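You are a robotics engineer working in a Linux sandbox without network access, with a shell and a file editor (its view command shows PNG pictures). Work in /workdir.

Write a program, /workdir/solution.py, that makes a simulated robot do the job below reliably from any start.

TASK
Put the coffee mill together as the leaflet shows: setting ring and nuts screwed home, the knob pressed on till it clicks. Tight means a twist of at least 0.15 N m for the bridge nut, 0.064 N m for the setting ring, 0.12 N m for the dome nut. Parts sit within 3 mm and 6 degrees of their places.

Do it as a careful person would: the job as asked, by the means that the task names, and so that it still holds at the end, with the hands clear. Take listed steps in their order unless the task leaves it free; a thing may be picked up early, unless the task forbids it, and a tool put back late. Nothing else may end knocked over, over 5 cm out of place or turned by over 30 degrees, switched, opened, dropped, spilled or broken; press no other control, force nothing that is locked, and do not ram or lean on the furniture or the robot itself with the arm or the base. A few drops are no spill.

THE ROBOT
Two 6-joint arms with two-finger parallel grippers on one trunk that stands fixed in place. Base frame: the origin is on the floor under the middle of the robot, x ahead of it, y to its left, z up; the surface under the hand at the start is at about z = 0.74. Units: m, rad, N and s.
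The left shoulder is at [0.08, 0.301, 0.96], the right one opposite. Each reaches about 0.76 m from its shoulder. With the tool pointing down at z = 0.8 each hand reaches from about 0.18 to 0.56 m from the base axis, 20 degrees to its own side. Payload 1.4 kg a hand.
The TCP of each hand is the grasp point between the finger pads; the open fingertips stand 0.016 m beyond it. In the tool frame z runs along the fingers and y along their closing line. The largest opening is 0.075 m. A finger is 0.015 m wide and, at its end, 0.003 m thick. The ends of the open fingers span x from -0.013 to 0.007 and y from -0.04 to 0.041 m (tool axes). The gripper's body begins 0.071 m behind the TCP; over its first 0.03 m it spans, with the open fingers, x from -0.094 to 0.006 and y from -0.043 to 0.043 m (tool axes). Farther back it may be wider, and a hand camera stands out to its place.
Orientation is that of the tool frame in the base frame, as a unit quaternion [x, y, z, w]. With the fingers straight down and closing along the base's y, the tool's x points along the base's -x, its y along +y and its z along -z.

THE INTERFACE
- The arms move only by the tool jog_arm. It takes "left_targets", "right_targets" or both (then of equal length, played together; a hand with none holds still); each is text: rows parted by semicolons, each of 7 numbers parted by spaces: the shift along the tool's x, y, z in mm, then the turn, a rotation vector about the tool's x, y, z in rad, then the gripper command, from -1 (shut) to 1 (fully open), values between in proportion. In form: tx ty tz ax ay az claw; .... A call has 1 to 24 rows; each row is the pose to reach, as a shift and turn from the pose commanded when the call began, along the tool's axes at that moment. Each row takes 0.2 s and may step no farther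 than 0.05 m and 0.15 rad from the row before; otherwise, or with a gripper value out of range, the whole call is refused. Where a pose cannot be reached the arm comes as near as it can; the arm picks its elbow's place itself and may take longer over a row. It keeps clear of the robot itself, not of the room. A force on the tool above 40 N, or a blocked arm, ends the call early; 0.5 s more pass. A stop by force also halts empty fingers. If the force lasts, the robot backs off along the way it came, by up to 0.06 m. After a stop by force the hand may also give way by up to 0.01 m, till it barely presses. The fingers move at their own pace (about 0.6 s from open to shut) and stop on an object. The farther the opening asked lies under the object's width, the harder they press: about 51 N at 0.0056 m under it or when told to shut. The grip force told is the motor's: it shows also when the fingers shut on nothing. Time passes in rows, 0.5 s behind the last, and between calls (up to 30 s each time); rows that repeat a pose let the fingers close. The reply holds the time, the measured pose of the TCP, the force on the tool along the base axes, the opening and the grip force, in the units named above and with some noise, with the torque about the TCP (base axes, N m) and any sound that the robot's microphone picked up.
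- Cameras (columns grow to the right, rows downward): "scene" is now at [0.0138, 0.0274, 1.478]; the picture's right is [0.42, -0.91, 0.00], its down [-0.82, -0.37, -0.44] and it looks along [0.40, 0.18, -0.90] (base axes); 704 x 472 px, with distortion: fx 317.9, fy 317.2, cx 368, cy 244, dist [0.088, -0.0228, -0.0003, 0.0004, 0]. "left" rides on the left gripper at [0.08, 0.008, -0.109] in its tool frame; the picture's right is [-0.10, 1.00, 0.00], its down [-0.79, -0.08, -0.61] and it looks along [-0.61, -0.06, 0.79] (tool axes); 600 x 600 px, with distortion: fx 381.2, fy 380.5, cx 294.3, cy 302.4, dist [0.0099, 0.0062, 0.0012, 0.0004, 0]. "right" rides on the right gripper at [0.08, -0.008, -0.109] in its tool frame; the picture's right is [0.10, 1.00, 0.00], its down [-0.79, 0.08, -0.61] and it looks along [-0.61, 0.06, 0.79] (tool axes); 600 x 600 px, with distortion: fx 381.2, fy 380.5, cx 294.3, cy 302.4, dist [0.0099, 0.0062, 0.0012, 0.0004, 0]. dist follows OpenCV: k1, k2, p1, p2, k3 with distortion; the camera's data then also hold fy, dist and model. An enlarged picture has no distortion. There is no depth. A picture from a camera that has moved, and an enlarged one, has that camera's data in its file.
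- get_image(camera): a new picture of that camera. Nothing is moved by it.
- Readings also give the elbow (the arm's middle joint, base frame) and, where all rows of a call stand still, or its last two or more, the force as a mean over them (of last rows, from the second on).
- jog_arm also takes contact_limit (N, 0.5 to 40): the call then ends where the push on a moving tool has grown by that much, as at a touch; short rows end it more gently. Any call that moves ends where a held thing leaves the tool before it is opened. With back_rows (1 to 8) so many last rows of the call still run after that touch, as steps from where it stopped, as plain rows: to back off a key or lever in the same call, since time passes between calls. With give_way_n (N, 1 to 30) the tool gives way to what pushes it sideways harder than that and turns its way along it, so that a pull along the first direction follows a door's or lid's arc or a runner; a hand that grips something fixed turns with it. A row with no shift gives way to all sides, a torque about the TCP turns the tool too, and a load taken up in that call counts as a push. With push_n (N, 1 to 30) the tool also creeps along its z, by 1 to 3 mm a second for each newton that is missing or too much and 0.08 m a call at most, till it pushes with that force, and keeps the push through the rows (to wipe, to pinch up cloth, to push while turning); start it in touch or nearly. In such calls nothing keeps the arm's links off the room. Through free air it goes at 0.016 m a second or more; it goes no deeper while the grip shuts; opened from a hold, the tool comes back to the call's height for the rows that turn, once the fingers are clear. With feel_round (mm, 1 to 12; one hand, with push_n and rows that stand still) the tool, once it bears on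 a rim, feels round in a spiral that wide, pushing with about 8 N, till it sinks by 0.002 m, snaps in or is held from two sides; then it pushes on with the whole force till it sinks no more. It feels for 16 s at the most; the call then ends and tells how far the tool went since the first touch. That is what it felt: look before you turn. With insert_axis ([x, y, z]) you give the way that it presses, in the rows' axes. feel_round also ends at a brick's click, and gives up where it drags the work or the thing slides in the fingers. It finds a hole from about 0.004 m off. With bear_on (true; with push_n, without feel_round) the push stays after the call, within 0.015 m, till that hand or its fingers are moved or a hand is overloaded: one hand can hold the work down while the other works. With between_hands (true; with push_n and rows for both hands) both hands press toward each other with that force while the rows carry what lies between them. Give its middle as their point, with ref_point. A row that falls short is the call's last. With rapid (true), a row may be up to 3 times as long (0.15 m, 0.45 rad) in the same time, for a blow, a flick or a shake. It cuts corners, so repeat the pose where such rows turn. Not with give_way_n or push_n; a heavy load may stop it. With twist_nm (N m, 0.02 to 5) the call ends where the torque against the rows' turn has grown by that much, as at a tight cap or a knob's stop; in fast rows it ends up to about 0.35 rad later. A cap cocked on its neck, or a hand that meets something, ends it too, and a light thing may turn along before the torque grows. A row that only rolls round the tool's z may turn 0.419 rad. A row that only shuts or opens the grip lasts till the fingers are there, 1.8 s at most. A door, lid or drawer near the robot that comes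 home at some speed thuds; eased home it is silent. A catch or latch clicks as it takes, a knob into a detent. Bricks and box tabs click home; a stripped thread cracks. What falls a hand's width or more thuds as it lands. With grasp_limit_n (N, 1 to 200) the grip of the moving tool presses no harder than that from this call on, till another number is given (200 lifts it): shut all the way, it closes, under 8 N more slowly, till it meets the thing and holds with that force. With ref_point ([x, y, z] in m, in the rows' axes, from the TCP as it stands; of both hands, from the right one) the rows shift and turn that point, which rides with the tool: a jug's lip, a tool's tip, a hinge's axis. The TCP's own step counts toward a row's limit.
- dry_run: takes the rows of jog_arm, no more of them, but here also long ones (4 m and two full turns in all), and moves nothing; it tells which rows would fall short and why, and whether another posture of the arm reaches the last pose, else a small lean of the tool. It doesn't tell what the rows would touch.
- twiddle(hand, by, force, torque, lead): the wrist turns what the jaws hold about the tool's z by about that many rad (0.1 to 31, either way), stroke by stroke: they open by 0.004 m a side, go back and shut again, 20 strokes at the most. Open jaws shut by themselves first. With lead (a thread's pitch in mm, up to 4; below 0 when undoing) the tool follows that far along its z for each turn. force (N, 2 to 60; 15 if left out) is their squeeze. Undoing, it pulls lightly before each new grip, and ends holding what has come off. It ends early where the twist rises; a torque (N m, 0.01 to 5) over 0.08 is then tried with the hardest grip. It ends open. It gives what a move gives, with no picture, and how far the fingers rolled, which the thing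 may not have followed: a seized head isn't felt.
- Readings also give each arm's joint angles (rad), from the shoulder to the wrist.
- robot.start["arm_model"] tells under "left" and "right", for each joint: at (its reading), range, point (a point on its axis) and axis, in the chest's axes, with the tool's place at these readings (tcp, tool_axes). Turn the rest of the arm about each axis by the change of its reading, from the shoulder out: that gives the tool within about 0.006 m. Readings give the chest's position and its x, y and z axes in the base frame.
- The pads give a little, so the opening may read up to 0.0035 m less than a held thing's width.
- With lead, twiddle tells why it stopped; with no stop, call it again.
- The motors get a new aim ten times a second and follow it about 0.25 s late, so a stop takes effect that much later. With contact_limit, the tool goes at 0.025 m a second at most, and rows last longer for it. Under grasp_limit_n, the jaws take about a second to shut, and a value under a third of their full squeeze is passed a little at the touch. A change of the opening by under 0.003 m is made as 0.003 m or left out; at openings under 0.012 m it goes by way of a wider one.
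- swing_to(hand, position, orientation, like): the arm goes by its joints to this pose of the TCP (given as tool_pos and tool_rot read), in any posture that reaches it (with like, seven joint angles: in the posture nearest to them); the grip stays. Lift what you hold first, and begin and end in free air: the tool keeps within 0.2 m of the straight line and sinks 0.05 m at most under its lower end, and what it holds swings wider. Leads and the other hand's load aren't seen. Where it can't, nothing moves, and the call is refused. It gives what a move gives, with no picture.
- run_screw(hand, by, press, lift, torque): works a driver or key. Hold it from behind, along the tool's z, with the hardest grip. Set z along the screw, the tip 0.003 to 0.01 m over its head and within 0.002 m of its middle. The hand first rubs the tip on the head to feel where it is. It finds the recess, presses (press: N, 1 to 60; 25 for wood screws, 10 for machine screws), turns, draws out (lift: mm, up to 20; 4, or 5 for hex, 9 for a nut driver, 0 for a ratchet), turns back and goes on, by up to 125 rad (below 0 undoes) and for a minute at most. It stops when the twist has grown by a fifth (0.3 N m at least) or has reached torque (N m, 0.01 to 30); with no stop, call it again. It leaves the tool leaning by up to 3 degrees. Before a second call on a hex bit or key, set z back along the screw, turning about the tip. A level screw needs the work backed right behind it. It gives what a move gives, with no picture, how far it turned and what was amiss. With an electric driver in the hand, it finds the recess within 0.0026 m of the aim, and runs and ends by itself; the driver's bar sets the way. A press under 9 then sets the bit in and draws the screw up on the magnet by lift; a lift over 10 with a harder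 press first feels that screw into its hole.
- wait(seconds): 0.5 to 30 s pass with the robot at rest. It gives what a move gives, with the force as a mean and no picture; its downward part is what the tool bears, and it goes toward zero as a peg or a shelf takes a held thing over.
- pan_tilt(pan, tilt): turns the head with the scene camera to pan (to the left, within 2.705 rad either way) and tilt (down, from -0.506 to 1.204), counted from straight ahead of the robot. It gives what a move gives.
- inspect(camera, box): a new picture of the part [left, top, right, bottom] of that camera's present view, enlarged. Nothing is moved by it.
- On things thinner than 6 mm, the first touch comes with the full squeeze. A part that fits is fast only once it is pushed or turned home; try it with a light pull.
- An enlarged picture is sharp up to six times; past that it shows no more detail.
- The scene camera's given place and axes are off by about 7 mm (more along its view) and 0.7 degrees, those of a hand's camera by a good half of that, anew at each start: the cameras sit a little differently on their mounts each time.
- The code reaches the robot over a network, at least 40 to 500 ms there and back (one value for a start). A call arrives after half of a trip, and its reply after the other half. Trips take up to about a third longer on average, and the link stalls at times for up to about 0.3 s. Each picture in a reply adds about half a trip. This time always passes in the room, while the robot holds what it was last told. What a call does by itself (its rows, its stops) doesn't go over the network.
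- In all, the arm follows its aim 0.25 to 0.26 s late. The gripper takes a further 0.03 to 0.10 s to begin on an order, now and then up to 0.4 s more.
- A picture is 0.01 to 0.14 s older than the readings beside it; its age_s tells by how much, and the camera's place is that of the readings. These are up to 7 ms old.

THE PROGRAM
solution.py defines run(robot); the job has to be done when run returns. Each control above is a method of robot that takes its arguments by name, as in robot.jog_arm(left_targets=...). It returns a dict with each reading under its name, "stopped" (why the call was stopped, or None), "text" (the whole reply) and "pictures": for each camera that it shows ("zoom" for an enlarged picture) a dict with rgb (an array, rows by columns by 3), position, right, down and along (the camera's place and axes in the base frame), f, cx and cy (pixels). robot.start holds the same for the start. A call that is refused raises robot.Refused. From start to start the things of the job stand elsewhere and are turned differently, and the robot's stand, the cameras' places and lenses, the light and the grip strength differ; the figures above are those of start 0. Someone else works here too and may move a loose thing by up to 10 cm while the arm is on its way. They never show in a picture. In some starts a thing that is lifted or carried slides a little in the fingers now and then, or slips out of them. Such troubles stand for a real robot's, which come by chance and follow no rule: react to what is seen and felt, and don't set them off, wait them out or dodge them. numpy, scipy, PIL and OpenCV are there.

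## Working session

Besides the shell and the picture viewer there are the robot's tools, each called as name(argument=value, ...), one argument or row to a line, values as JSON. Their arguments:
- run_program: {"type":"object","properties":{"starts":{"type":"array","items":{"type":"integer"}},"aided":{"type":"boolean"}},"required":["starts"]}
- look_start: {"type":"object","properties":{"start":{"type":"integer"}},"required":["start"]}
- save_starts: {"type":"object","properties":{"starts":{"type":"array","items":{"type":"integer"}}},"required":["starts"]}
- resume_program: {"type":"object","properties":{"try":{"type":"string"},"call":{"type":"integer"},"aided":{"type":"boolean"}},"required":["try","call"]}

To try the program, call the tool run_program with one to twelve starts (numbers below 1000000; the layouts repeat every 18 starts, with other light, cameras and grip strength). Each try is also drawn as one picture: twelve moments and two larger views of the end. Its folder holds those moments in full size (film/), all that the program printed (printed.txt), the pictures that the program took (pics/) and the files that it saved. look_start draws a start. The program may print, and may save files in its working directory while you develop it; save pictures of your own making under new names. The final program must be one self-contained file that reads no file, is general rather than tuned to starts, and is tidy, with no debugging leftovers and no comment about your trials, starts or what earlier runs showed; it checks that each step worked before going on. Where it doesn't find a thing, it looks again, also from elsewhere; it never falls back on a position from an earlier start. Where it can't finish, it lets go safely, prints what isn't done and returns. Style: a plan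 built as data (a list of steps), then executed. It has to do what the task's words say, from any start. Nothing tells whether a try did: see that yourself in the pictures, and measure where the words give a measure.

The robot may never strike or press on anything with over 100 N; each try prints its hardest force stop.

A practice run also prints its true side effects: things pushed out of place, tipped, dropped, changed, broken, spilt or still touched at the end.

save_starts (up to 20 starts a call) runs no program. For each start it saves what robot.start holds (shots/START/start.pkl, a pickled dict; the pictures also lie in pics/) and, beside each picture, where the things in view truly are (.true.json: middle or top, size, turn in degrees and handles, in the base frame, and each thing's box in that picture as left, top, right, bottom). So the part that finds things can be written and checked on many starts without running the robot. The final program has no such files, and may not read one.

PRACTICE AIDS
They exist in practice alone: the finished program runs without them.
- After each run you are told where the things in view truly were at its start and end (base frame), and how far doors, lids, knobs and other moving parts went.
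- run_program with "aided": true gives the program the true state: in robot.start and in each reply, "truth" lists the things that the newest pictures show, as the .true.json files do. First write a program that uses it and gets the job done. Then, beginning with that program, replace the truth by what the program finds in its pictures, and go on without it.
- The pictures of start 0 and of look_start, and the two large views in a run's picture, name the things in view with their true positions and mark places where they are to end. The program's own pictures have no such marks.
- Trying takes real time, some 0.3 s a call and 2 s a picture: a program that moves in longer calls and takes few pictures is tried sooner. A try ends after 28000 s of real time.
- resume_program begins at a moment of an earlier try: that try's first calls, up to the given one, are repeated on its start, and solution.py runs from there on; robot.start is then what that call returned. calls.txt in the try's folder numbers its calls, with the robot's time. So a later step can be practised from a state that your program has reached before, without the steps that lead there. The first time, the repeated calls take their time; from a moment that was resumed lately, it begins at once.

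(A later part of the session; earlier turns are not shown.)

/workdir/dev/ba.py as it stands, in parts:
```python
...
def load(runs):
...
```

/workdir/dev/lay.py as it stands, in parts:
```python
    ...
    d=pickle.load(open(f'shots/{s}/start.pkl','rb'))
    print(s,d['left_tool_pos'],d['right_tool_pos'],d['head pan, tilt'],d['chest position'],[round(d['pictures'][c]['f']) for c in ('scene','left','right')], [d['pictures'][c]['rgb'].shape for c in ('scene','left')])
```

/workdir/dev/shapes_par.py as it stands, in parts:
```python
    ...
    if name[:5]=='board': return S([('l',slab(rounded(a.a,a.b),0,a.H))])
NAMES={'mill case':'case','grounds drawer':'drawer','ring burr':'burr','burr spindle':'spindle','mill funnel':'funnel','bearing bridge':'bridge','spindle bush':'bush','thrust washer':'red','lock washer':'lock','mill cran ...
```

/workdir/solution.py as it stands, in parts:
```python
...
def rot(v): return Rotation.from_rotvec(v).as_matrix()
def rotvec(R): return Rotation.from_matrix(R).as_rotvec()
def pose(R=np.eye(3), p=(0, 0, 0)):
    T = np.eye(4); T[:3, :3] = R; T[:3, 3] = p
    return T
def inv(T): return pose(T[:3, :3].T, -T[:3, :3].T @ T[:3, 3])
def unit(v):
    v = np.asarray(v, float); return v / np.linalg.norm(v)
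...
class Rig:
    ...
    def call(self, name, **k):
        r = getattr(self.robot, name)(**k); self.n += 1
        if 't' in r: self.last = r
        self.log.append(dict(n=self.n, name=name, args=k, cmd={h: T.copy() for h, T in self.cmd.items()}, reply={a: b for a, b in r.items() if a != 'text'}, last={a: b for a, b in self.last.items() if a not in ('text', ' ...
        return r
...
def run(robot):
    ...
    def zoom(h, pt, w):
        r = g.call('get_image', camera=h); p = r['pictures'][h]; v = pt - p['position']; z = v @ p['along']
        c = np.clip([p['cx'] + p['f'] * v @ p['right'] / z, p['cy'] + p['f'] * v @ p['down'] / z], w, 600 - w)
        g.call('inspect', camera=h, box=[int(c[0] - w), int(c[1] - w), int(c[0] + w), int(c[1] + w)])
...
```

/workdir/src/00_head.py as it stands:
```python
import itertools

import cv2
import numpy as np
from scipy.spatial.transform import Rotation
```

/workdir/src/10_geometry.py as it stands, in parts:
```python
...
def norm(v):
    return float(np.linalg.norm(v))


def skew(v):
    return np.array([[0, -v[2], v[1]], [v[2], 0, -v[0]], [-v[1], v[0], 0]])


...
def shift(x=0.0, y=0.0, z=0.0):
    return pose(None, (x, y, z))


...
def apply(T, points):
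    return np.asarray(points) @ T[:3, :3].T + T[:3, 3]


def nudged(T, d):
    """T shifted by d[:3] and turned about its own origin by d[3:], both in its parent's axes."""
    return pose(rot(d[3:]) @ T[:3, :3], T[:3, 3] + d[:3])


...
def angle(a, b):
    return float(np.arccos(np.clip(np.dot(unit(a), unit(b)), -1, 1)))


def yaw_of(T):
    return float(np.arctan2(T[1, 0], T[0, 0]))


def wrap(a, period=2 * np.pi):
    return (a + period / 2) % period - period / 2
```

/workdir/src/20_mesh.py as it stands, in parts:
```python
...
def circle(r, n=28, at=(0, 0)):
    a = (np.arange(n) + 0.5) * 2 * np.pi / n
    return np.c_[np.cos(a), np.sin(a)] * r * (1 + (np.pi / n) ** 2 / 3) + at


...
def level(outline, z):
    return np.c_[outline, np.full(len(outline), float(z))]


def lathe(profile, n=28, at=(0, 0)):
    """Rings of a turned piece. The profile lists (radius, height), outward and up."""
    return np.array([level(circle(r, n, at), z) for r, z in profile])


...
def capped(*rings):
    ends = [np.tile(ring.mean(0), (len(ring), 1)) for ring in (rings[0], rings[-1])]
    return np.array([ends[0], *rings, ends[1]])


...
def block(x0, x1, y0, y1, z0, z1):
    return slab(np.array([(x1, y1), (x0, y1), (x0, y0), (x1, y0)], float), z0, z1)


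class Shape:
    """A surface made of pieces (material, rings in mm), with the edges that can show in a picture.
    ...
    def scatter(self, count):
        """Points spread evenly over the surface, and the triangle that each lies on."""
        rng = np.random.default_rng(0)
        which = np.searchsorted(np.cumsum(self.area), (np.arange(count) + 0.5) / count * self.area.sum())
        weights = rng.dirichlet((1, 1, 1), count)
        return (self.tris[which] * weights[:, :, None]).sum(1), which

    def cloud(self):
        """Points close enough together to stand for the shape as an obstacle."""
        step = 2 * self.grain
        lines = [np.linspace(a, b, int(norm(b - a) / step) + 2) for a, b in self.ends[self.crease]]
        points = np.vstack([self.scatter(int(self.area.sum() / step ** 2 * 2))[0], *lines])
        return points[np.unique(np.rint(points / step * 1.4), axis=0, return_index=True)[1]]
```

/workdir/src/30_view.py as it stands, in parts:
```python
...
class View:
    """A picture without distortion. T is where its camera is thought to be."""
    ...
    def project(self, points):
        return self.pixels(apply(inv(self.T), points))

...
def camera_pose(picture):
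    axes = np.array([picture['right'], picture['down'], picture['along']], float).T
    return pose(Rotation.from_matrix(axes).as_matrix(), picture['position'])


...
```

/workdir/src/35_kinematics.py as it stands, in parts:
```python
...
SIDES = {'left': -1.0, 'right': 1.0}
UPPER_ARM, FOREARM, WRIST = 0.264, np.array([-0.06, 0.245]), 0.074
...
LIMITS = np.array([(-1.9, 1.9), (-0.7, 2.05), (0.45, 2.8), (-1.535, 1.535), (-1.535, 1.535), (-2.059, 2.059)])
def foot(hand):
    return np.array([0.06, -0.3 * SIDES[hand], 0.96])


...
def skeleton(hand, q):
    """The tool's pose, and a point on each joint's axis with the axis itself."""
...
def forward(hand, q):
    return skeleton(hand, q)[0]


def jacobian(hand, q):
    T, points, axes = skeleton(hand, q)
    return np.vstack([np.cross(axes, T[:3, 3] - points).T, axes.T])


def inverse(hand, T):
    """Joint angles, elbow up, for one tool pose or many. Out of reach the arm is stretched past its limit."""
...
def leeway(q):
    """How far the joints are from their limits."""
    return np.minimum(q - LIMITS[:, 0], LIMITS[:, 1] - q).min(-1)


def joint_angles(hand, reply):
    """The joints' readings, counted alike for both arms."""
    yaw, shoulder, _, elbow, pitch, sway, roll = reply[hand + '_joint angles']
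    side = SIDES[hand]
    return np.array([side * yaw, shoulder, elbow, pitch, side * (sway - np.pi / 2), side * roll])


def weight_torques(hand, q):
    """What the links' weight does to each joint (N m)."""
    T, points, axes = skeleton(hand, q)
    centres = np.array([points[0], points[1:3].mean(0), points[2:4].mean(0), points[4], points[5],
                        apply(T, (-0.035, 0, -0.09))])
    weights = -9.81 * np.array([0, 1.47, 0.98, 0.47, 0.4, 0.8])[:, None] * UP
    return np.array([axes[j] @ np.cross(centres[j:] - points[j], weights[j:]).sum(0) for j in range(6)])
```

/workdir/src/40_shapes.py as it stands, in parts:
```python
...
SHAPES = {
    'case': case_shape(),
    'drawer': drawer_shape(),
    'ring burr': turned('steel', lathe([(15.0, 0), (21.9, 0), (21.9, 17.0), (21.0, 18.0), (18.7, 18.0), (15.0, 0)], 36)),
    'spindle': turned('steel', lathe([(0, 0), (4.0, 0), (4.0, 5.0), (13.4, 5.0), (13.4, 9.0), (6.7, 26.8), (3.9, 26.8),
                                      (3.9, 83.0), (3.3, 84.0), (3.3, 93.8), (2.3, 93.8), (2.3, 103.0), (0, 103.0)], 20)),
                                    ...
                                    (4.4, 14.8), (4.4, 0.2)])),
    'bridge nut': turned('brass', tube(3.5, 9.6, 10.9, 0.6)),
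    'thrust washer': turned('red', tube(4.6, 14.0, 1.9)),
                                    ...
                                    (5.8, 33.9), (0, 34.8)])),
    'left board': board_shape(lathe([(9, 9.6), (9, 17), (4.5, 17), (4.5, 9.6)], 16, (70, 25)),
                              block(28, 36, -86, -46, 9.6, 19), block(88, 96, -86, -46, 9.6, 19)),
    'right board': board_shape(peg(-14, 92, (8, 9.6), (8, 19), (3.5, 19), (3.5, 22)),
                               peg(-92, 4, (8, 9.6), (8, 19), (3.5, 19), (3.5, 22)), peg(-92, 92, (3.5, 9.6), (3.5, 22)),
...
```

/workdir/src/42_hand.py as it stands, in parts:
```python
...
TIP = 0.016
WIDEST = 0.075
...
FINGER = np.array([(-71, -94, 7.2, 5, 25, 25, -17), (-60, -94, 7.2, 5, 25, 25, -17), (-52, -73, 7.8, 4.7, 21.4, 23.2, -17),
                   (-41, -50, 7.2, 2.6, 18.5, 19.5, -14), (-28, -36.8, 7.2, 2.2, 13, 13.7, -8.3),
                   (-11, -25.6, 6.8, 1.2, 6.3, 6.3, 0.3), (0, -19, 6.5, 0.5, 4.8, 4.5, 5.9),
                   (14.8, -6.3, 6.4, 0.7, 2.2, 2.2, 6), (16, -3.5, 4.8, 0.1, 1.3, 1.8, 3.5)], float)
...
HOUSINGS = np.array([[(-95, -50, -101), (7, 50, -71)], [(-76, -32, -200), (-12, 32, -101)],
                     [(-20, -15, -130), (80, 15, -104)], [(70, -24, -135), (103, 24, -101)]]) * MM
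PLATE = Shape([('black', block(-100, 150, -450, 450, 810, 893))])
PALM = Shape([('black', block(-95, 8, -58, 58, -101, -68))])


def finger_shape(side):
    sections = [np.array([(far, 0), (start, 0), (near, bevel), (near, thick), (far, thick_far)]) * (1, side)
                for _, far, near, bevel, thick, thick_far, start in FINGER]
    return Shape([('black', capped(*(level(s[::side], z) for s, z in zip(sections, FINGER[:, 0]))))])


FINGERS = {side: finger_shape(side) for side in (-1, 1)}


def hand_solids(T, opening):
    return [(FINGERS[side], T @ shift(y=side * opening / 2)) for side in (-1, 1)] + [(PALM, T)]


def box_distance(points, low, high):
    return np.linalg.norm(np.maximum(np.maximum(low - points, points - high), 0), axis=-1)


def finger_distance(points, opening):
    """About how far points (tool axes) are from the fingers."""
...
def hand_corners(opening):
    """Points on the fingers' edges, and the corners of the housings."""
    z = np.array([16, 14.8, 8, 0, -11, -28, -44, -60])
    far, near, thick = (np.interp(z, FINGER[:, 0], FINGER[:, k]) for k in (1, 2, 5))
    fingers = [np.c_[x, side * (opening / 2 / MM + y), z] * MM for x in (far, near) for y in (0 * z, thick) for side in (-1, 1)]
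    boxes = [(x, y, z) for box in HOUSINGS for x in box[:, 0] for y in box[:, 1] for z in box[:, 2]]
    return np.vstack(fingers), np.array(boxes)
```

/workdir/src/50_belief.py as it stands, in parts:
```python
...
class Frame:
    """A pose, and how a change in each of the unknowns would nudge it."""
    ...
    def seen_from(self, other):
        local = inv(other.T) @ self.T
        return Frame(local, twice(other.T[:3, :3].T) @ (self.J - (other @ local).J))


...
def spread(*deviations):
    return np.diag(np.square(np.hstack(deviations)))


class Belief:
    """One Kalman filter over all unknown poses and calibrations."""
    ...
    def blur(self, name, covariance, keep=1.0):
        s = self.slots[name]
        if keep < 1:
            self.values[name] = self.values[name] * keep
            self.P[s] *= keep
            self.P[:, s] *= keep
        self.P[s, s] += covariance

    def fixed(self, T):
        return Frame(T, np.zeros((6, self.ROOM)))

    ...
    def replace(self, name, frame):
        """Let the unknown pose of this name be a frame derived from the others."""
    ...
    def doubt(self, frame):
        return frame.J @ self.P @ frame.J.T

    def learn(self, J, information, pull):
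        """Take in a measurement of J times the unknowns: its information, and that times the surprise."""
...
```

```bash
cd /workdir && python3 - <<'E'
s=open('src/42_hand.py').read()
s=s.replace('''PALM = Shape([('black', block(-95, 8, -58, 58, -101, -68))])
''','''PALM = Shape([('black', block(-95, 8, -58, 58, -101, -68))])
SHELL = Shape([('black', block(*(box / MM).T.ravel())) for box in HOUSINGS])
LINKS = [(radius, Shape([('black', lathe([(0, -40), (radius / MM, -40), (radius / MM, length / MM + 40),
                                          (0, length / MM + 40)], 8))]))
         for radius, length in ((0.05, UPPER_ARM), (0.045, norm(FOREARM)), (0.042, WRIST))]
''')
s=s.replace('''def finger_shape(side):
    sections = [np.array([(far, 0), (start, 0), (near, bevel), (near, thick), (far, thick_far)]) * (1, side)
                for _, far, near, bevel, thick, thick_far, start in FINGER]
    return Shape([('black', capped(*(level(s[::side], z) for s, z in zip(sections, FINGER[:, 0]))))])


FINGERS = {side: finger_shape(side) for side in (-1, 1)}


def hand_solids(T, opening):
    return [(FINGERS[side], T @ shift(y=side * opening / 2)) for side in (-1, 1)] + [(PALM, T)]
''','''def fingers_shape(opening):
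    sections = [np.array([(far, 0), (start, 0), (near, bevel), (near, thick), (far, thick_far)]) + (0, opening / 2 / MM)
                for _, far, near, bevel, thick, thick_far, start in FINGER]
    return Shape([('black', capped(*(level((s * (1, side))[::side], z) for s, z in zip(sections, FINGER[:, 0]))))
                  for side in (-1, 1)])
''')
open('src/42_hand.py','w').write(s)
E
cat > src/60_arm.py <<'E'
# ---------------------------------------------------------------- an arm as it really stands

# How far a joint's command must run ahead of it before it moves (rad), how hard it then pulls (N m / rad),
# and how far it moves the tool (m / rad).
STICKING = np.array([3.0, 14.0, 9.0, 6.5, 6.5, 7.0]) * 1e-3
STIFFNESS = np.array([80.0, 80.0, 80.0, 10.0, 10.0, 10.0])
LEVERS = np.array([0.4, 0.4, 0.35, 0.25, 0.17, 0.08])
DRIFT = spread([0.7 * MM] * 3, [0.003] * 3)


class Arm:
    """The readings of one arm, and its true pose as learnt from pictures.

    The joints are off by a constant, by their give under weight and by their play; what is left over drifts."""

    def __init__(self, hand, start, belief):
        self.hand, self.belief = hand, belief
        self.q = joint_angles(hand, start['arm_model'][hand]['at'])
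        self.aim = forward(hand, self.q)
        self.lead = np.zeros(6)
        self.opening = self.asked = WIDEST
        self.load = None
        self.mount = inv(self.aim) @ camera_pose(start['pictures'][hand])
        belief.put(hand + ' foot', shift(*foot(hand)), spread([3 * MM] * 3, [0.01] * 3))
        belief.put(hand + ' joints', np.r_[np.zeros(6), 1, 0.5, 4, 4, np.full(3, 3), np.full(6, -1.2)] * 1e-3,
                   spread([0.015] * 3, [0.035] * 3, 0.003, 0.003, 0.01, 0.01, [0.005] * 3, [0.0015] * 6))
        belief.put(hand + ' tool', pose(), spread([1.5 * MM] * 3, [0.008] * 3))
        belief.put(hand + ' drift', np.zeros(6), DRIFT)
        belief.put(hand + ' camera', self.mount, spread([3.5 * MM] * 3, [0.006] * 3))

    def read(self, T):
        """Take note of a reading of the tool's pose."""
        q = inverse(self.hand, T)
        moved = norm((q - self.q) * LEVERS)
        if moved > 0.4 * MM:
            keep = np.exp(-moved / 0.12 - 0.03)
            self.belief.blur(self.hand + ' drift', DRIFT * (1 - keep ** 2), keep)
        self.q, self.lead = q, inverse(self.hand, self.aim) - q

    def frame(self, q=None):
        """Where the tool truly is at these readings."""
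        hand, belief = self.hand, self.belief
        q = self.q if q is None else q
        weight = weight_torques(hand, q)
        errors = np.c_[np.eye(6), np.diag(weight)[:, 1:5], np.diag(np.tanh(weight / 0.15))[:, 3:],
                       np.diag(np.clip(self.lead / STICKING * 1.3, -1, 1))]
        q = q + errors @ belief.values[hand + ' joints']
        base = belief.follow(belief.fixed(pose()), hand + ' foot')
        frame = base @ (shift(*-foot(hand)) @ forward(hand, q))
        frame.J[:, belief.slots[hand + ' joints']] += jacobian(hand, q) @ errors
        frame = belief.follow(frame, hand + ' tool')
        frame.J[:, belief.slots[hand + ' drift']] += np.eye(6)
        return Frame(nudged(frame.T, belief.values[hand + ' drift']), frame.J)

    @property
    def T(self):
        return self.frame().T

    def camera(self):
        return self.belief.follow(self.frame(), self.hand + ' camera')

    def solve(self, T):
        """The readings at which the tool truly is at T."""
        q = inverse(self.hand, T)
        for _ in range(3):
            q = inverse(self.hand, nudged(forward(self.hand, q), gap(self.frame(q).T, T)))
        return q

    def solids(self):
        T, (_, points, _) = self.T, skeleton(self.hand, self.q)
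        links = [(shape, pose(swing(UP, unit(b - a)), a)) for (_, shape), a, b in zip(LINKS, points[1:], points[2:])]
        return [(fingers_shape(self.opening), T), (PALM, T), (SHELL, T), *links]
E
python3 - <<'E'
s=open('/workdir/src/35_kinematics.py').read()
s=s.replace('def joint_angles(hand, reply):','def joint_angles(hand, readings):').replace("reply[hand + '_joint angles']","readings")
open('/workdir/src/35_kinematics.py','w').write(s)
E
cat > src/62_world.py <<'E'
# ---------------------------------------------------------------- the things on the table

TABLE, BOARD = 0.74, 0.01


class Body:
    """A thing whose pose is kept within its parent: the room (None), the arm that holds it, or the case."""

    def __init__(self, name, kind, belief):
        self.name, self.kind, self.belief = name, kind, belief
        self.shape = SHAPES[kind]
        self.cloud = self.shape.cloud()
        if kind in BOARDS:
            self.cloud = self.cloud[self.cloud[:, 2] > BOARD]
        self.parent, self.known = None, False

    def frame(self):
        return self.belief.follow(self.parent.frame() if self.parent else self.belief.fixed(pose()), self.name)

    @property
    def T(self):
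        return self.frame().T

    @property
    def local(self):
        return self.belief.values[self.name]

    def put(self, T, doubt, parent=None):
        self.belief.put(self.name, T, doubt)
        self.parent, self.known = parent, True

    def hand_to(self, parent):
        frame = self.frame()
        self.belief.replace(self.name, frame.seen_from(parent.frame()) if parent else frame)
        self.parent = parent

    def unsettle(self, shifts, turns):
        """It may have moved by about this much (m, rad), along its parent's axes."""
        self.belief.blur(self.name, spread(np.broadcast_to(shifts, 3), np.broadcast_to(turns, 3)))


BOARDS = ('left board', 'right board')


class World:
    """The arms, the things and the room between them."""

    def __init__(self, start):
        self.belief = Belief()
        self.arms = {hand: Arm(hand, start, self.belief) for hand in SIDES}
        self.bodies = {name: Body(name, name.rstrip(' 12'), self.belief) for name in NAMES}
        self.belief.put('scene camera', pose(), spread(5 * MM, 5 * MM, 9 * MM, [0.01] * 3))

    def __getitem__(self, name):
        return self.bodies[name]

    def known(self, *apart):
        return [body for body in self.bodies.values() if body.known and body not in apart]

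    def floor(self, points, margin=0.002):
        """Height of the table or board under the points; a board counts from margin outside its edges."""
        height = np.full(points.shape[:-1], TABLE)
        for board in (self[name] for name in BOARDS if self[name].known):
            within = np.abs(apply(inv(board.local), points)[..., :2]) < board.shape.high[:2] + margin
            height[within.all(-1)] = TABLE + BOARD
        return height

    def obstacles(self, arm, *apart):
        """Points on all that an arm must keep clear of, other than the table and the boards' tops."""
        clouds = [apply(body.T, body.cloud) for body in self.known(arm.load, *apart)]
        clouds += [apply(T, shape.skin[0]) for other in self.arms.values() if other is not arm
                   for shape, T in other.solids()]
        edges = [np.linspace((PLATE.high[0], -0.45, z), (PLATE.high[0], 0.45, z), 60) for z in (0.81, 0.85, 0.893)]
        return np.vstack(clouds + edges)

    def headroom(self, tools, opening):
        """How far the fingers and the housings are above the table, for one tool pose or many."""
        rooms = []
        for corners in hand_corners(opening):
            points = corners @ np.swapaxes(tools[..., :3, :3], -1, -2) + tools[..., None, :3, 3]
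            room = np.minimum(points[..., 2] - self.floor(points), box_distance(points, PLATE.low, PLATE.high) - 0.005)
            rooms.append(room.min(-1))
        return rooms

    def clearance(self, hand, T, opening, obstacles):
        """The least gap around the fingers, and around the rest of the arm, with the tool at T."""
        fingers, rest = self.headroom(T, opening)
        near = apply(inv(T), obstacles[((obstacles - apply(T, (0, 0, -0.09))) ** 2).sum(1) < 0.19 ** 2])
        fingers = finger_distance(near[near[:, 2] > -0.1], opening).min(initial=fingers)
        near = near[near[:, 2] < -0.03]
        rest = min(box_distance(near, *box).min(initial=rest) for box in HOUSINGS)
        joints = skeleton(hand, inverse(hand, T))[1]
        for (radius, _), a, b in zip(LINKS[1:], joints[2:], joints[3:]):
            tall = obstacles[obstacles[:, 2] > min(a[2], b[2]) - 0.08] - a
            along = np.clip(tall @ (b - a) / norm(b - a) ** 2, 0, 1)
            rest = min(np.linalg.norm(tall - np.outer(along, b - a), axis=1).min(initial=1), b[2] - TABLE - BOARD,
                       rest + radius) - radius
        return fingers, rest

    def load_clearance(self, shape, T, obstacles):
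        corners = apply(T, shape.corners)
        near = obstacles[((obstacles - apply(T, shape.centre)) ** 2).sum(1) < (shape.radius + 0.05) ** 2]
        return box_distance(apply(inv(T), near), shape.low, shape.high).min(initial=(corners[:, 2] - self.floor(corners)).min())
E
cat >> src/40_shapes.py <<'E'
NAMES = [name for kind in SHAPES for name in ((kind + ' 1', kind + ' 2') if kind == 'bridge nut' else (kind,))]
E
cat > src/65_rig.py <<'E'
# ---------------------------------------------------------------- driving the robot

class Trouble(Exception):
    """A step has not gone as it should."""


class Rig:
    """The robot's controls, with the joints' friction made up for."""

    def __init__(self, robot, world):
        self.robot, self.world = robot, world
        self.reply = robot.start
        self.squeeze = 200

    def call(self, control, **arguments):
        try:
            reply = getattr(self.robot, control)(**arguments)
        except self.robot.Refused as refusal:
            raise Trouble(f'{control} was refused: {refusal}') from refusal
        self.reply = reply
        self.take_readings()
        return reply

    def take_readings(self):
        for hand, arm in self.world.arms.items():
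            told = forward(hand, joint_angles(hand, self.reply[hand + '_joint angles']))
            arm.read(pose(told[:3, :3], self.reply[hand + '_tool_pos']))
            arm.opening = self.reply[hand + '_width']

    def swing(self, arm, q):
        """Go to these joint angles by the robot's own control, after which its aim is known for certain."""
        aim = forward(arm.hand, q)
        self.call('swing_to', hand=arm.hand, position=aim[:3, 3].tolist(),
                  orientation=Rotation.from_matrix(aim[:3, :3]).as_quat().tolist())
        arm.aim = aim
        self.take_readings()

    def command(self, arm, aims, **options):
        """Play these commanded joint angles, a row each. Tells whether all were played."""
        rows = [arm.aim]
        for q in aims:
            step = gap(rows[-1], forward(arm.hand, q))
            count = int(max(norm(step[:3]) / 0.048, norm(step[3:]) / 0.146)) + 1
            rows += [nudged(rows[-1], step * (k + 1) / count) for k in range(count)]
        for first in range(1, len(rows), 24):
            steps = [inv(arm.aim) @ T for T in rows[first:first + 24]]
            text = ';'.join(' '.join(f'{v:.5f}' for v in (*step[:3, 3] / MM, *rotvec(step[:3, :3]), arm.asked / WIDEST * 2 - 1))
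                            for step in steps)
            reply = self.call('jog_arm', **{arm.hand + '_targets': text}, **options)
            whole = not reply['stopped'] and not any('out of reach' in key for key in reply)
            arm.aim = arm.aim @ steps[-1] if whole else forward(arm.hand, arm.q)
            self.take_readings()
            if not whole:
                return False
        return True

    def follow(self, arm, path, pace=1.0, **options):
        """Move the joints through a path of readings, easing in and out."""
        path = np.vstack([arm.q, path])
        lengths = np.maximum(np.linalg.norm(np.diff(path, axis=0) * LEVERS, axis=1) / 0.035,
                             np.abs(np.diff(path, axis=0)).max(1) / 0.14) / pace
        along = np.r_[0, np.cumsum(lengths + 1e-9)]
        count = int(np.ceil(along[-1] + 1.5 * min(along[-1], 1.5)))
        speeds = np.minimum(np.minimum(np.arange(count), np.arange(count)[::-1]) + 1, 3)
        marks = np.cumsum(speeds) / speeds.sum() * along[-1]
        rows = np.array([np.interp(marks, along, joint) for joint in path.T]).T
        aims, lead, last = [], np.clip(arm.lead, -STICKING, STICKING), arm.q
        for q in rows:
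            moves = np.abs(q - last) > 0.0012
            lead = np.where(moves, np.sign(q - last) * STICKING * 0.85, lead)
            last = np.where(moves, q, last)
            aims.append(last + lead)
        return self.command(arm, aims, **options)

    def nudge(self, arm, change):
        """Turn the joints by a little, first taking up their friction."""
        way = np.sign(change) * (np.abs(change) > 0.0005)
        lead = np.where(way, way * np.maximum(way * arm.lead, 0.7 * STICKING) + change, arm.lead)
        return self.command(arm, [arm.q + lead])

    def settle(self, arm, goal, point=pose(), tolerances=(0.35 * MM, 0.35 * MM, 1.0 * MM, 0.012, 0.012, 0.012)):
        """Bring a frame that rides with the tool to the goal. The wrist does the finest part of it."""
        weights = 1 / np.array(tolerances)
        for _ in range(7):
            T = arm.T
            miss = gap(T @ point, goal) * weights
            if np.abs(miss).max() < 1:
                return True
            J = jacobian(arm.hand, arm.q)
            J[:3] -= skew((T @ point - T)[:3, 3]) @ J[3:]
            J = J * weights[:, None]
            for reluctance in ((60, 1e4, 1e4, 30, 30, 30), (20, 20, 20, 10, 10, 10)):
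                change = np.linalg.solve(J.T @ J + spread(reluctance), J.T @ miss)
                if np.abs(miss - J @ change).max() < 0.75:
                    break
            self.nudge(arm, change)
        return False

    def glide(self, arm, *goals, pace=0.6, **options):
        """Move the tool in straight lines."""
        path, T = [], arm.T
        for goal in goals:
            step = gap(T, goal)
            count = int(max(norm(step[:3]) / 0.012, norm(step[3:]) / 0.1)) + 1
            path += [arm.solve(nudged(T, step * (k + 1) / count)) for k in range(count)]
            T = goal
        return self.follow(arm, np.clip(path, *LIMITS.T), pace, **options)

    def press(self, arm, force, rest=None, rows=3):
        """Lean on what the tool touches with this force (N), from where it stands or from the readings rest."""
        rest = arm.q if rest is None else rest
        torques = jacobian(arm.hand, rest)[:3].T @ force
        aim, last = rest + torques / STIFFNESS + STICKING * np.tanh(torques / STIFFNESS / STICKING), arm.q + arm.lead
        return self.command(arm, np.linspace(last, aim, rows + 1)[1:])

    def relax(self, arm):
        """Stop leaning on anything."""
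        self.command(arm, np.linspace(arm.q + arm.lead, arm.q, 3)[1:])

    def grip(self, arm, opening, squeeze=200):
        """Set the fingers' opening, or shut them with that force."""
        arm.asked = min(opening, WIDEST)
        self.command(arm, [arm.q + arm.lead], grasp_limit_n=squeeze)

    def travel(self, arm, q, opening=None):
        """Go to these readings by a free way: straight if that is clear, else over the top."""
        world, hand = self.world, arm.hand
        obstacles = world.obstacles(arm)
        error = inv(forward(hand, arm.q)) @ arm.T, inv(forward(hand, q)) @ arm.frame(q).T
        wide = max(arm.opening, opening or 0)

        def room(q, share):
            T = forward(hand, q) @ nudged(error[0], gap(*error) * share)
            gaps = world.clearance(hand, T, wide, obstacles)
            return min(*gaps, world.load_clearance(arm.load.shape, T @ arm.load.local, obstacles) if arm.load else 1)

        def shortfall(path):
            steps = [np.linspace(a, b, int(np.abs((b - a) * LEVERS).sum() / 0.015) + 2)[1:] for a, b in zip(path, path[1:])]
            steps = np.vstack(steps)
            ends = np.minimum(*(np.abs((steps - end) * LEVERS).sum(1) * 0.2 + least
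                                for end, least in zip((path[0], path[-1]), at_ends)))
            worst = 0.0
            for k in np.argsort(np.abs(np.arange(len(steps)) - len(steps) / 2)):
                worst = max(worst, min(0.025, ends[k]) - room(steps[k], k / len(steps)))
                if worst >= best[0]:
                    break
            return worst

        at_ends = room(arm.q, 0) - 0.002, room(q, 1) - 0.002
        best = (0.02, None)
        for path in self.ways(hand, arm.q, q):
            best = min(best, (shortfall(path), path), key=lambda item: item[0])
            if best[0] <= 0:
                break
        if best[0] > 0.012:
            raise Trouble(f'no free way for the {hand} arm')
        arm.asked = arm.asked if opening is None else min(opening, WIDEST)
        if not self.follow(arm, best[1][1:], 0.8 if arm.load else 1.1):
            raise Trouble(f'the {hand} arm was stopped on its way')

    @staticmethod
    def ways(hand, start, end):
        """Paths between two sets of joint angles, from the most direct to the most cautious."""
        def raised(q, height, inward):
            T = forward(hand, q)
            out = unit((T[:3, 3] - foot(hand)) * (1, 1, 0))
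            T[:3, 3] += UP * max(height - T[2, 3], 0) - out * inward
            lifted = inverse(hand, T)
            return np.clip(lifted, LIMITS[:, 0] + 0.06, LIMITS[:, 1] - 0.06)

        yield [start, end]
        for inward in (0.0, 0.07, 0.15):
            for height in (0.84, 0.89, 0.94, 0.99, 1.04):
                up, over = raised(start, height, inward), raised(end, height, inward)
                yield [start, up, over, end]
                yield [start, raised(start, height, 0), up, np.r_[over[0], up[1:]], over, raised(end, height, 0), end]

    def park(self, arm):
        """Fold an arm away to its own side, out of the head's view."""
        q = np.array([-SIDES[arm.hand] * 1.5, -0.1, 1.85, 1.3, 0.0, 0.0])
        if np.abs(q - arm.q).max() > 0.1:
            self.travel(arm, q)
E
cat > src/70_eyes.py <<'E'
# ---------------------------------------------------------------- looking

class Eyes:
    """Takes pictures and lets the belief learn from them."""

    def __init__(self, rig):
        self.rig, self.world, self.belief = rig, rig.world, rig.world.belief
        self.whole = {camera: View(picture) for camera, picture in rig.robot.start['pictures'].items()}

    def camera(self, view):
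        if view.camera == 'scene':
            return self.belief.follow(self.belief.fixed(view.told), 'scene camera')
        return self.world.arms[view.camera].camera()

    def picture(self, camera, points=None, least=150):
        """A new picture, enlarged around the points if any are given."""
        whole, robot = self.whole[camera], self.rig.robot
        whole.camera = camera
        if points is None:
            view = View(robot.get_image(camera=camera)['pictures'][camera])
        else:
            whole.T = self.camera(whole).T
            pixels = np.clip(whole.project(points), 0, whole.size)
            aspect = whole.size / whole.size[0]
            half = min(max((np.ptp(pixels, axis=0) / aspect).max() * 0.55 + 12, least / 2), whole.size[0] / 2) * aspect
            middle = np.clip((pixels.min(0) + pixels.max(0)) / 2, half, whole.size - half)
            view = View(robot.inspect(camera=camera, box=np.r_[middle - half, middle + half].astype(int).tolist())
                        ['pictures']['zoom'])
        view.camera, whole.told = camera, view.told
        if camera != 'scene':
            arm = self.world.arms[camera]
            arm.read(view.told @ inv(arm.mount))
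        view.T = self.camera(view).T
        return view

    def blinds(self, view):
        """The parts of the robot that may hide something in a view."""
        solids = [(PLATE, pose())]
        for hand, arm in self.world.arms.items():
            solids += arm.solids()[:2 if hand == view.camera else None]
        return solids

    def in_the_way(self, view, body, blinds):
        back = inv(view.T)
        return [(shape, back @ T) for shape, T in blinds + [(other.shape, other.T) for other in self.world.known(body)]]

    def measure(self, view, body, blinds, least=0.4):
        """Fit a body to a view and learn from it. Returns the fit if it was good."""
        frame = body.frame().seen_from(self.camera(view))
        fit = match(view, body.shape, frame.T, self.belief.doubt(frame), self.in_the_way(view, body, blinds))
        if fit is None or fit.quality < least or fit.surprise > 30:
            return None
        self.belief.learn(frame.J, fit.information, fit.pull)
        view.T = self.camera(view).T
        return fit

    def take_in(self, view, apart=()):
        """Learn from all known things that show in a view. Returns the good fits by body."""
        blinds, shown = self.blinds(view), []
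        for body in self.world.known(self.world['leaflet'], *apart):
            pixels = view.project(apply(body.T, body.shape.skin[0]))
            pixels = pixels[view.within(pixels)]
            if len(pixels) > (8 if body.kind in BOARDS else 60):
                shown.append((body.kind in BOARDS, -np.ptp(pixels, axis=0).sum() * len(pixels), body.name))
        fits = {self.world[name]: self.measure(view, self.world[name], blinds) for _, _, name in sorted(shown)}
        return {body: fit for body, fit in fits.items() if fit}

    def look(self, arm, *bodies):
        """Look at these bodies with a hand's camera. Returns the good fits by body."""
        points = np.vstack([apply(body.T, body.shape.corners) for body in bodies]) if bodies else None
        return self.take_in(self.picture(arm.hand, points, 200))

    def find_fingers(self, arm):
        """Learn from the fingers' outline how the hand's camera really sits."""
        tips = [(x, y, z) for x in (-0.02, 0.007) for y in (-arm.opening / 2, arm.opening / 2) for z in (-0.02, TIP)]
        view = self.picture(arm.hand, apply(arm.T, tips), 230)
        frame = arm.frame().seen_from(arm.camera())
        fit = match(view, fingers_shape(arm.opening), frame.T, self.belief.doubt(frame), [(PALM, frame.T @ shift(z=0.012))])
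        if fit and fit.quality > 0.25:
            self.belief.learn(frame.J, fit.information, fit.pull)
E
cat > dev/build.py <<'E'
import sys, glob
# python3 dev/build.py [dev files...]  -> solution.py
parts=[open(f).read().strip('\n') for f in sorted(glob.glob('/workdir/src/*.py'))]+[open(f).read() for f in sys.argv[1:]]
open('/workdir/solution.py','w').write('\n\n\n'.join(parts)+'\n')
E
cat > dev/common.py <<'E'
import pickle, glob, json, sys, time
for _f in sorted(glob.glob('/workdir/src/*.py')): exec(compile(open(_f).read(),_f,'exec'))
np.set_printoptions(precision=2, suppress=True, linewidth=200)
E
cat > dev/hooks.py <<'E'
# ======================= DEV ONLY
import pickle, time, os, json
np.set_printoptions(precision=2, suppress=True, linewidth=220)
TRUE_NAMES={'mill case':'case','grounds drawer':'drawer','burr spindle':'spindle','mill funnel':'funnel','bearing bridge':'bridge','spindle bush':'bush','mill crank':'crank','crank knob':'knob','crank parts board':'right board','burr parts board':'left board','mill leaflet':'leaflet'}
class Dev:
    n=0; t=0; truth={}; out=None; calls=[]; world=None; cpu0=time.process_time(); draw=True
def log(*a):
    if Dev.out is None: Dev.out=open('log.txt','w')
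    print(f'{Dev.n:4d} {Dev.t:6.1f}',*a,file=Dev.out,flush=True)
def say(*a): log(*a); print(Dev.n,*a)
def mm(g): return np.r_[g[:3]*1e3,np.degrees(g[3:])]
def note_truth(r):
    seen={}
    for t in r.get('truth') or []: seen.setdefault(TRUE_NAMES.get(t['name'],t['name']),[]).append(dict(t,n=Dev.n))
    Dev.truth.update(seen)
class Spy:
    def __init__(s,robot): s.r=robot; s.start=robot.start; s.Refused=robot.Refused; note_truth(robot.start)
    def __getattr__(s,name):
        def f(**k):
            Dev.n+=1
            try: r=getattr(s.r,name)(**k)
            except s.Refused as e: log('REFUSED',name,e); Dev.calls.append(dict(n=Dev.n,name=name,args=k,refused=str(e))); raise
            Dev.t=r.get('t',Dev.t); note_truth(r)
            w=Dev.world
            Dev.calls.append(dict(n=Dev.n,name=name,args=k,reply={a:b for a,b in r.items() if a not in('pictures','text')},before={h:(a.q.copy(),a.aim.copy()) for h,a in w.arms.items()} if w else None))
            odd={a:b for a,b in r.items() if b is not None and a not in('text','pictures','truth','t','chest position','chest axes','head pan, tilt') and not a.startswith(('left_','right_'))}
            if odd and name not in('inspect','get_image'): log('  ',name,odd)
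            return r
        return f
def true_gap(body):
    ts=Dev.truth.get(body.kind)
    if not ts: return ''
    T=body.T; c=apply(T,body.shape.centre); t=min(ts,key=lambda t:norm(t['centre']-c))
    if t['n']!=Dev.n: return ''
    d=(c-t['centre'])*1e3
    return f"err {d[0]:.1f} {d[1]:.1f} {d[2]:.1f} tilt {np.degrees(angle(T[:3,2],UP)):.1f}/{t['tilt']}"+('' if body.shape.turned else f" yaw {np.degrees(wrap(yaw_of(T)-np.radians(t['yaw']))):.1f}")
def overlay(view,traces,name):
    im=(255*(view.rgb/255)**.65).astype(np.uint8)
    for fit,ok in traces:
        if fit is None: continue
        tr=fit.trace
        if not len(tr.points): continue
        px=view.pixels(apply(fit.T,tr.points)); hits=getattr(fit,'hits',np.zeros(len(px)))
        if len(hits)!=len(px): hits=np.zeros(len(px))
        for x,h in zip(px,hits): cv2.circle(im,tuple(np.rint(x*16).astype(int)),12,((0,255,0) if h>.4 else (0,160,255)) if ok else (255,0,255),-1,cv2.LINE_AA,4)
    os.makedirs('ov',exist_ok=True); cv2.imwrite(f'ov/{name}.jpg',im[...,::-1],[cv2.IMWRITE_JPEG_QUALITY,88])
_match=match
def match(view,shape,T,doubt,others,*a,**k):
    fit=_match(view,shape,T,doubt,others,*a,**k); Dev.fit=fit; Dev.args=(T,doubt); return fit
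_measure=Eyes.measure
def measure(self,view,body,blinds,*a,**k):
    Dev.fit=None; r=_measure(self,view,body,blinds,*a,**k); f=Dev.fit
    if f is not None:
        view.__dict__.setdefault('traces',[]).append((f,r is not None))
        view.__dict__.setdefault('cases',[]).append(dict(name=body.name,kind=body.kind,T=Dev.args[0],doubt=Dev.args[1],fit=f.T,q=f.quality,ok=r is not None))
        log(f"      {'+' if r else '-'} {body.name:14s} n{len(f.trace.points):3d} q{f.quality:.2f} s{getattr(f,'surprise',0):4.1f} mv",mm(gap(Dev.args[0],f.T)).round(1),true_gap(body))
    return r
Eyes.measure=measure
def snapshot(view):
    w=Dev.world; os.makedirs('snap',exist_ok=True)
    pickle.dump(dict(n=Dev.n,camera=view.camera,T=view.T,cases=view.__dict__.get('cases',[]),bodies={b.name:b.T for b in w.known()},arms={h:(a.T,a.opening,a.q) for h,a in w.arms.items()},truth={k:v for k,v in Dev.truth.items() if v[0]['n']==Dev.n}),open(f'snap/{Dev.n:04d}.pkl','wb'))
_take=Eyes.take_in
def take_in(self,view,*a,**k):
    log('   look',view.camera,f'f{view.f:.0f}'); r=_take(self,view,*a,**k)
    if Dev.draw: overlay(view,view.__dict__.get('traces',[]),f'{Dev.n:04d}')
    snapshot(view); return r
Eyes.take_in=take_in
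_ff=Eyes.find_fingers
def find_fingers(self,arm):
    _ff(self,arm); f=Dev.fit; log('fingers',arm.hand,f'q{f.quality:.2f}',mm(gap(arm.mount,self.belief.values[arm.hand+' camera']))); overlay(f.trace.view,[(f,True)],f'{Dev.n:04d}')
Eyes.find_fingers=find_fingers
_settle=Rig.settle
def settle(self,arm,goal,point=pose(),*a,**k):
    n=Dev.n; g=mm(gap(arm.T@point,goal)); r=_settle(self,arm,goal,point,*a,**k); log('   settle',r,Dev.n-n,g.round(1),'->',mm(gap(arm.T@point,goal)).round(1)); return r
Rig.settle=settle
def put_from_truth(world,things):
    nuts=0
    for t in things:
        name=TRUE_NAMES.get(t['name'],t['name'])
        if name=='bridge nut': nuts+=1; name+=f' {nuts}'
        if name not in world.bodies: continue
        b=world[name]; R=rot([0,0,np.radians(t['yaw'])]); c=np.array(t['centre'])
        T=pose(R,[c[0],c[1],t['foot_top_z'][0]]) if name in BOARDS else pose(R,c-R@b.shape.centre)
        if t['tilt'] not in (0,180): continue
        b.put(T,spread(.002,.002,.0003,.001,.001,.02))
def finish():
    pickle.dump(Dev.calls,open('calls.pkl','wb')); say('cpu',round(time.process_time()-Dev.cpu0),'t',Dev.t)
def guarded(f):
    def run(robot):
        import traceback
        try: f(Spy(robot))
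        except Exception: say(traceback.format_exc()[-1500:])
        finish()
    return run
E
cat > dev/exp4.py <<'E'
@guarded
def run(robot):
    w=Dev.world=World(robot.start); rig=Rig(robot,w); eyes=Eyes(rig)
    for arm in w.arms.values():
        eyes.find_fingers(arm)
        rig.swing(arm,np.array([-SIDES[arm.hand]*1.5,-0.1,1.85,1.3,0,0])); log('lead',arm.lead*1e3)
    rig.call('pan_tilt',pan=.15,tilt=1.05)
    v=eyes.picture('scene'); eyes.whole['scene']=v
    pts=np.array([(x,y,.75) for x in(.15,.72) for y in(-.5,.78)]); px=np.clip(v.project(pts),0,v.size); lo,hi=px.min(0),px.max(0)
    log(lo,hi,v.f); size=v.size/(1400/v.f); n=np.ceil((hi-lo)/size/.97).astype(int)
    things={}
    for x in np.linspace(lo[0],hi[0]-size[0],n[0]):
        for y in np.linspace(lo[1],hi[1]-size[1],n[1]):
            r=robot.inspect(camera='scene',box=[int(x),int(y),int(x+size[0]),int(y+size[1])])
            for t in r.get('truth',[]): things[t['name'],tuple(np.round(t['centre'],2))]=t
    json.dump(list(things.values()),open('things.json','w'))
    put_from_truth(w,things.values())
    rng=np.random.default_rng(0)
    for arm in w.arms.values():
        rig.grip(arm,.03); eyes.find_fingers(arm); rig.grip(arm,.075)
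        ts=[t for t in things.values() if 'board' not in t['name'] and 'leaflet' not in t['name'] and (t['centre'][1]>w['case'].T[1,3]-.01)==(arm.hand=='left')]
        for t in sorted(ts,key=lambda t:-max(t['size'])):
            c=np.array(t['centre']); obs=w.obstacles(arm); best=None
            for tilt in (0,.3,.6):
                for yaw in rng.permutation(np.arange(-2,2,.2)):
                    T=pose(rot([0,0,yaw])@rot([0,-tilt,0])@np.diag([-1.,1,-1]),c+[0,0,t['size'][2]/2])@shift(z=-.06)
                    if best is None and leeway(inverse(arm.hand,T))>.15 and min(w.clearance(arm.hand,T,.075,obs))>.03 and T[2,3]>.8: best=T
            if best is None: log('none',t['name']); continue
            log('VIEW',t['name'])
            try: rig.travel(arm,arm.solve(best))
            except Trouble as e: say(e); continue
            log('miss',mm(gap(arm.T,best)),'lead',arm.lead*1e3)
            eyes.look(arm)
            rig.settle(arm,best)
            eyes.take_in(eyes.picture(arm.hand,c+np.array([[1,1,1],[-1,-1,-1],[1,-1,1],[-1,1,-1]])*max(t['size'])/2,200))
        rig.park(arm)
E
python3 dev/build.py dev/hooks.py dev/exp4.py && cat > /tmp/k.py <<'E'
exec(open('/workdir/solution.py').read())
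import time
d=pickle.load(open('/workdir/shots/3/start.pkl','rb'))
t=time.time(); w=World(d); print(time.time()-t,{n:len(b.cloud) for n,b in w.bodies.items()})
th={}
for c in('scene','left','right'):
    for t in json.load(open(f'/workdir/shots/3/pics/000_{c}.true.json'))['things']: th[t['name']]=t
put_from_truth(w,th.values())
class R:
    start=d
    def inspect(s,camera,box): print(box); return dict(pictures=dict(zoom=d['pictures'][camera]))
    def get_image(s,camera): return d
Dev.world=w; rig=Rig(R(),w); eyes=Eyes(rig)
for a in w.arms.values():
    t=time.time(); eyes.find_fingers(a); Dev.n+=1; print(time.time()-t); t=time.time(); eyes.look(a); Dev.n+=1; print(time.time()-t)
    t=time.time(); o=w.obstacles(a); print(len(o),time.time()-t);t=time.time(); print(w.clearance(a.hand,a.T@shift(z=.1),.075,o),time.time()-t, a.solve(a.T)-a.q)
rig.follow=lambda *a: print(a[1]) or True
t=time.time(); rig.park(a); print(time.time()-t)
E
mkdir -p /tmp/w && cd /tmp/w && python3 /tmp/k.py && cat log.txt
```

```text
0.14296722412109375 {'case': 7653, 'drawer': 3307, 'ring burr': 1313, 'spindle': 1220, 'funnel': 1183, 'bridge': 1250, 'bush': 1290, 'bridge nut 1': 1300, 'bridge nut 2': 1300, 'thrust washer': 1237, 'setting ring': 1283, 'lock washer': 912, 'crank': 1320, 'dome nut': 1098, 'knob': 1240, 'left board': 218, 'right board': 328, 'leaflet': 24632}
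[145, 163, 440, 458]
0.07072162628173828
0.2405388355255127
28732 0.0035245418548583984
(np.float64(0.04114644184939001), np.float64(0.11059648614701212)) 0.0024967193603515625 [ 0. -0.  0.  0. -0.  0.]
[144, 168, 439, 463]
0.052071571350097656
0.18823695182800293
28732 0.0048542022705078125
(np.float64(0.1274683309065876), np.float64(0.10449385649570433)) 0.002886533737182617 [ 0. -0.  0. -0.  0.  0.]
[array([-1.5 , -0.1 ,  1.85,  1.3 ,  0.  ,  0.  ])]
0.16355276107788086
   0    0.0 fingers left q0.59 [ 3.13 -3.52 -4.39 -0.04  0.29  0.11]
   1    0.0    look left f381
   1    0.0       + case           n120 q0.70 s 0.4 mv [-8.1  0.5  2.3 -0.1 -1.1  0.1] 
   1    0.0       + bridge         n214 q0.68 s 0.4 mv [-0.5 -0.7  2.  -0.3 -0.3 -0.3] 
   1    0.0       + spindle        n133 q0.73 s 0.4 mv [-0.1 -0.3  0.1 -0.2  0.5  0.2] 
   1    0.0       + drawer         n160 q0.71 s 0.3 mv [-0.1  0.7  1.7  0.  -0.  -0.1] 
   1    0.0       + ring burr      n216 q0.71 s 0.0 mv [-0.1  0.1  0.1 -0.   0.   0. ] 
   1    0.0       + setting ring   n107 q0.81 s 0.1 mv [ 0.3 -0.6  0.4  0.1  0.   0. ] 
   1    0.0       + lock washer    n 75 q0.85 s 0.1 mv [ 0.6 -0.2  0.3 -0.1  0.   0. ] 
   1    0.0       + thrust washer  n 68 q0.77 s 0.4 mv [ 1.1 -0.6 -0.3 -0.1 -0.   0. ] 
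   1    0.0       + bush           n 80 q0.77 s 0.1 mv [-0.3  0.5  0.8  0.   0.  -0. ] 
   1    0.0       + left board     n169 q0.59 s 0.5 mv [-0.2  0.4  1.   0.2  0.3 -0.4] 
   1    0.0       + right board    n203 q0.79 s 0.2 mv [ 0.7 -0.2 -0.  -0.  -0.1 -0. ] 
   2    0.0 fingers right q0.58 [ 0.25 -0.78 -2.77  0.09  0.25 -0.53]
   3    0.0    look right f381
   3    0.0       + case           n135 q0.75 s 5.4 mv [-2.3 -0.1  4.8  3.  -1.3  4. ] 
   3    0.0       + crank          n216 q0.77 s 0.3 mv [-1.  -0.8 -0.6  0.2 -0.1  0.2] 
   3    0.0       + knob           n123 q0.83 s 0.2 mv [-0.7  0.1 -0.8 -0.2 -0.3 -0.1] 
   3    0.0       + lock washer    n 76 q0.93 s 0.3 mv [-0.4 -0.4 -0.2 -0.   0.   0.1] 
   3    0.0       + thrust washer  n 71 q0.79 s 1.2 mv [-0.4 -0.8  0.1  0.1 -0.   0.1] 
   3    0.0       + bush           n 82 q0.74 s 0.6 mv [ 0.6 -0.1  0.5  0.   0.1 -0. ] 
   3    0.0       + right board    n189 q0.70 s 1.9 mv [-0.7 -0.6  0.5  0.1  0.  -0.1] 
   3    0.0       + left board     n 77 q0.83 s 4.0 mv [-0.1 -1.1  2.4  0.2 -0.3  0.1] 
```

```bash
cd /workdir && python3 - <<'E'
s=open('src/20_mesh.py').read()
s=s.replace('''        step = 2 * self.grain
        lines = [np.linspace(a, b, int(norm(b - a) / step) + 2) for a, b in self.ends[self.crease]]
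        points = np.vstack([self.scatter(int(self.area.sum() / step ** 2 * 2))[0], *lines])
        return points[np.unique(np.rint(points / step * 1.4), axis=0, return_index=True)[1]]
''','''        lines = [np.linspace(a, b, int(norm(b - a) / 0.002) + 2) for a, b in self.ends[self.crease]]
        points = np.vstack([*lines, self.scatter(min(5000, int(self.area.sum() / 0.002 ** 2)))[0]])
        return points[np.unique(np.rint(points / 0.002), axis=0, return_index=True)[1]]
''')
open('src/20_mesh.py','w').write(s)
s=open('src/00_head.py').read()
E
python3 dev/build.py dev/hooks.py dev/exp4.py; env | grep -i -E 'thread|omp'; python3 -c "
import cv2,numpy; print(cv2.getNumThreads(), cv2.__version__, numpy.__version__)"
```

```text
2 4.12.0 2.3.5
```

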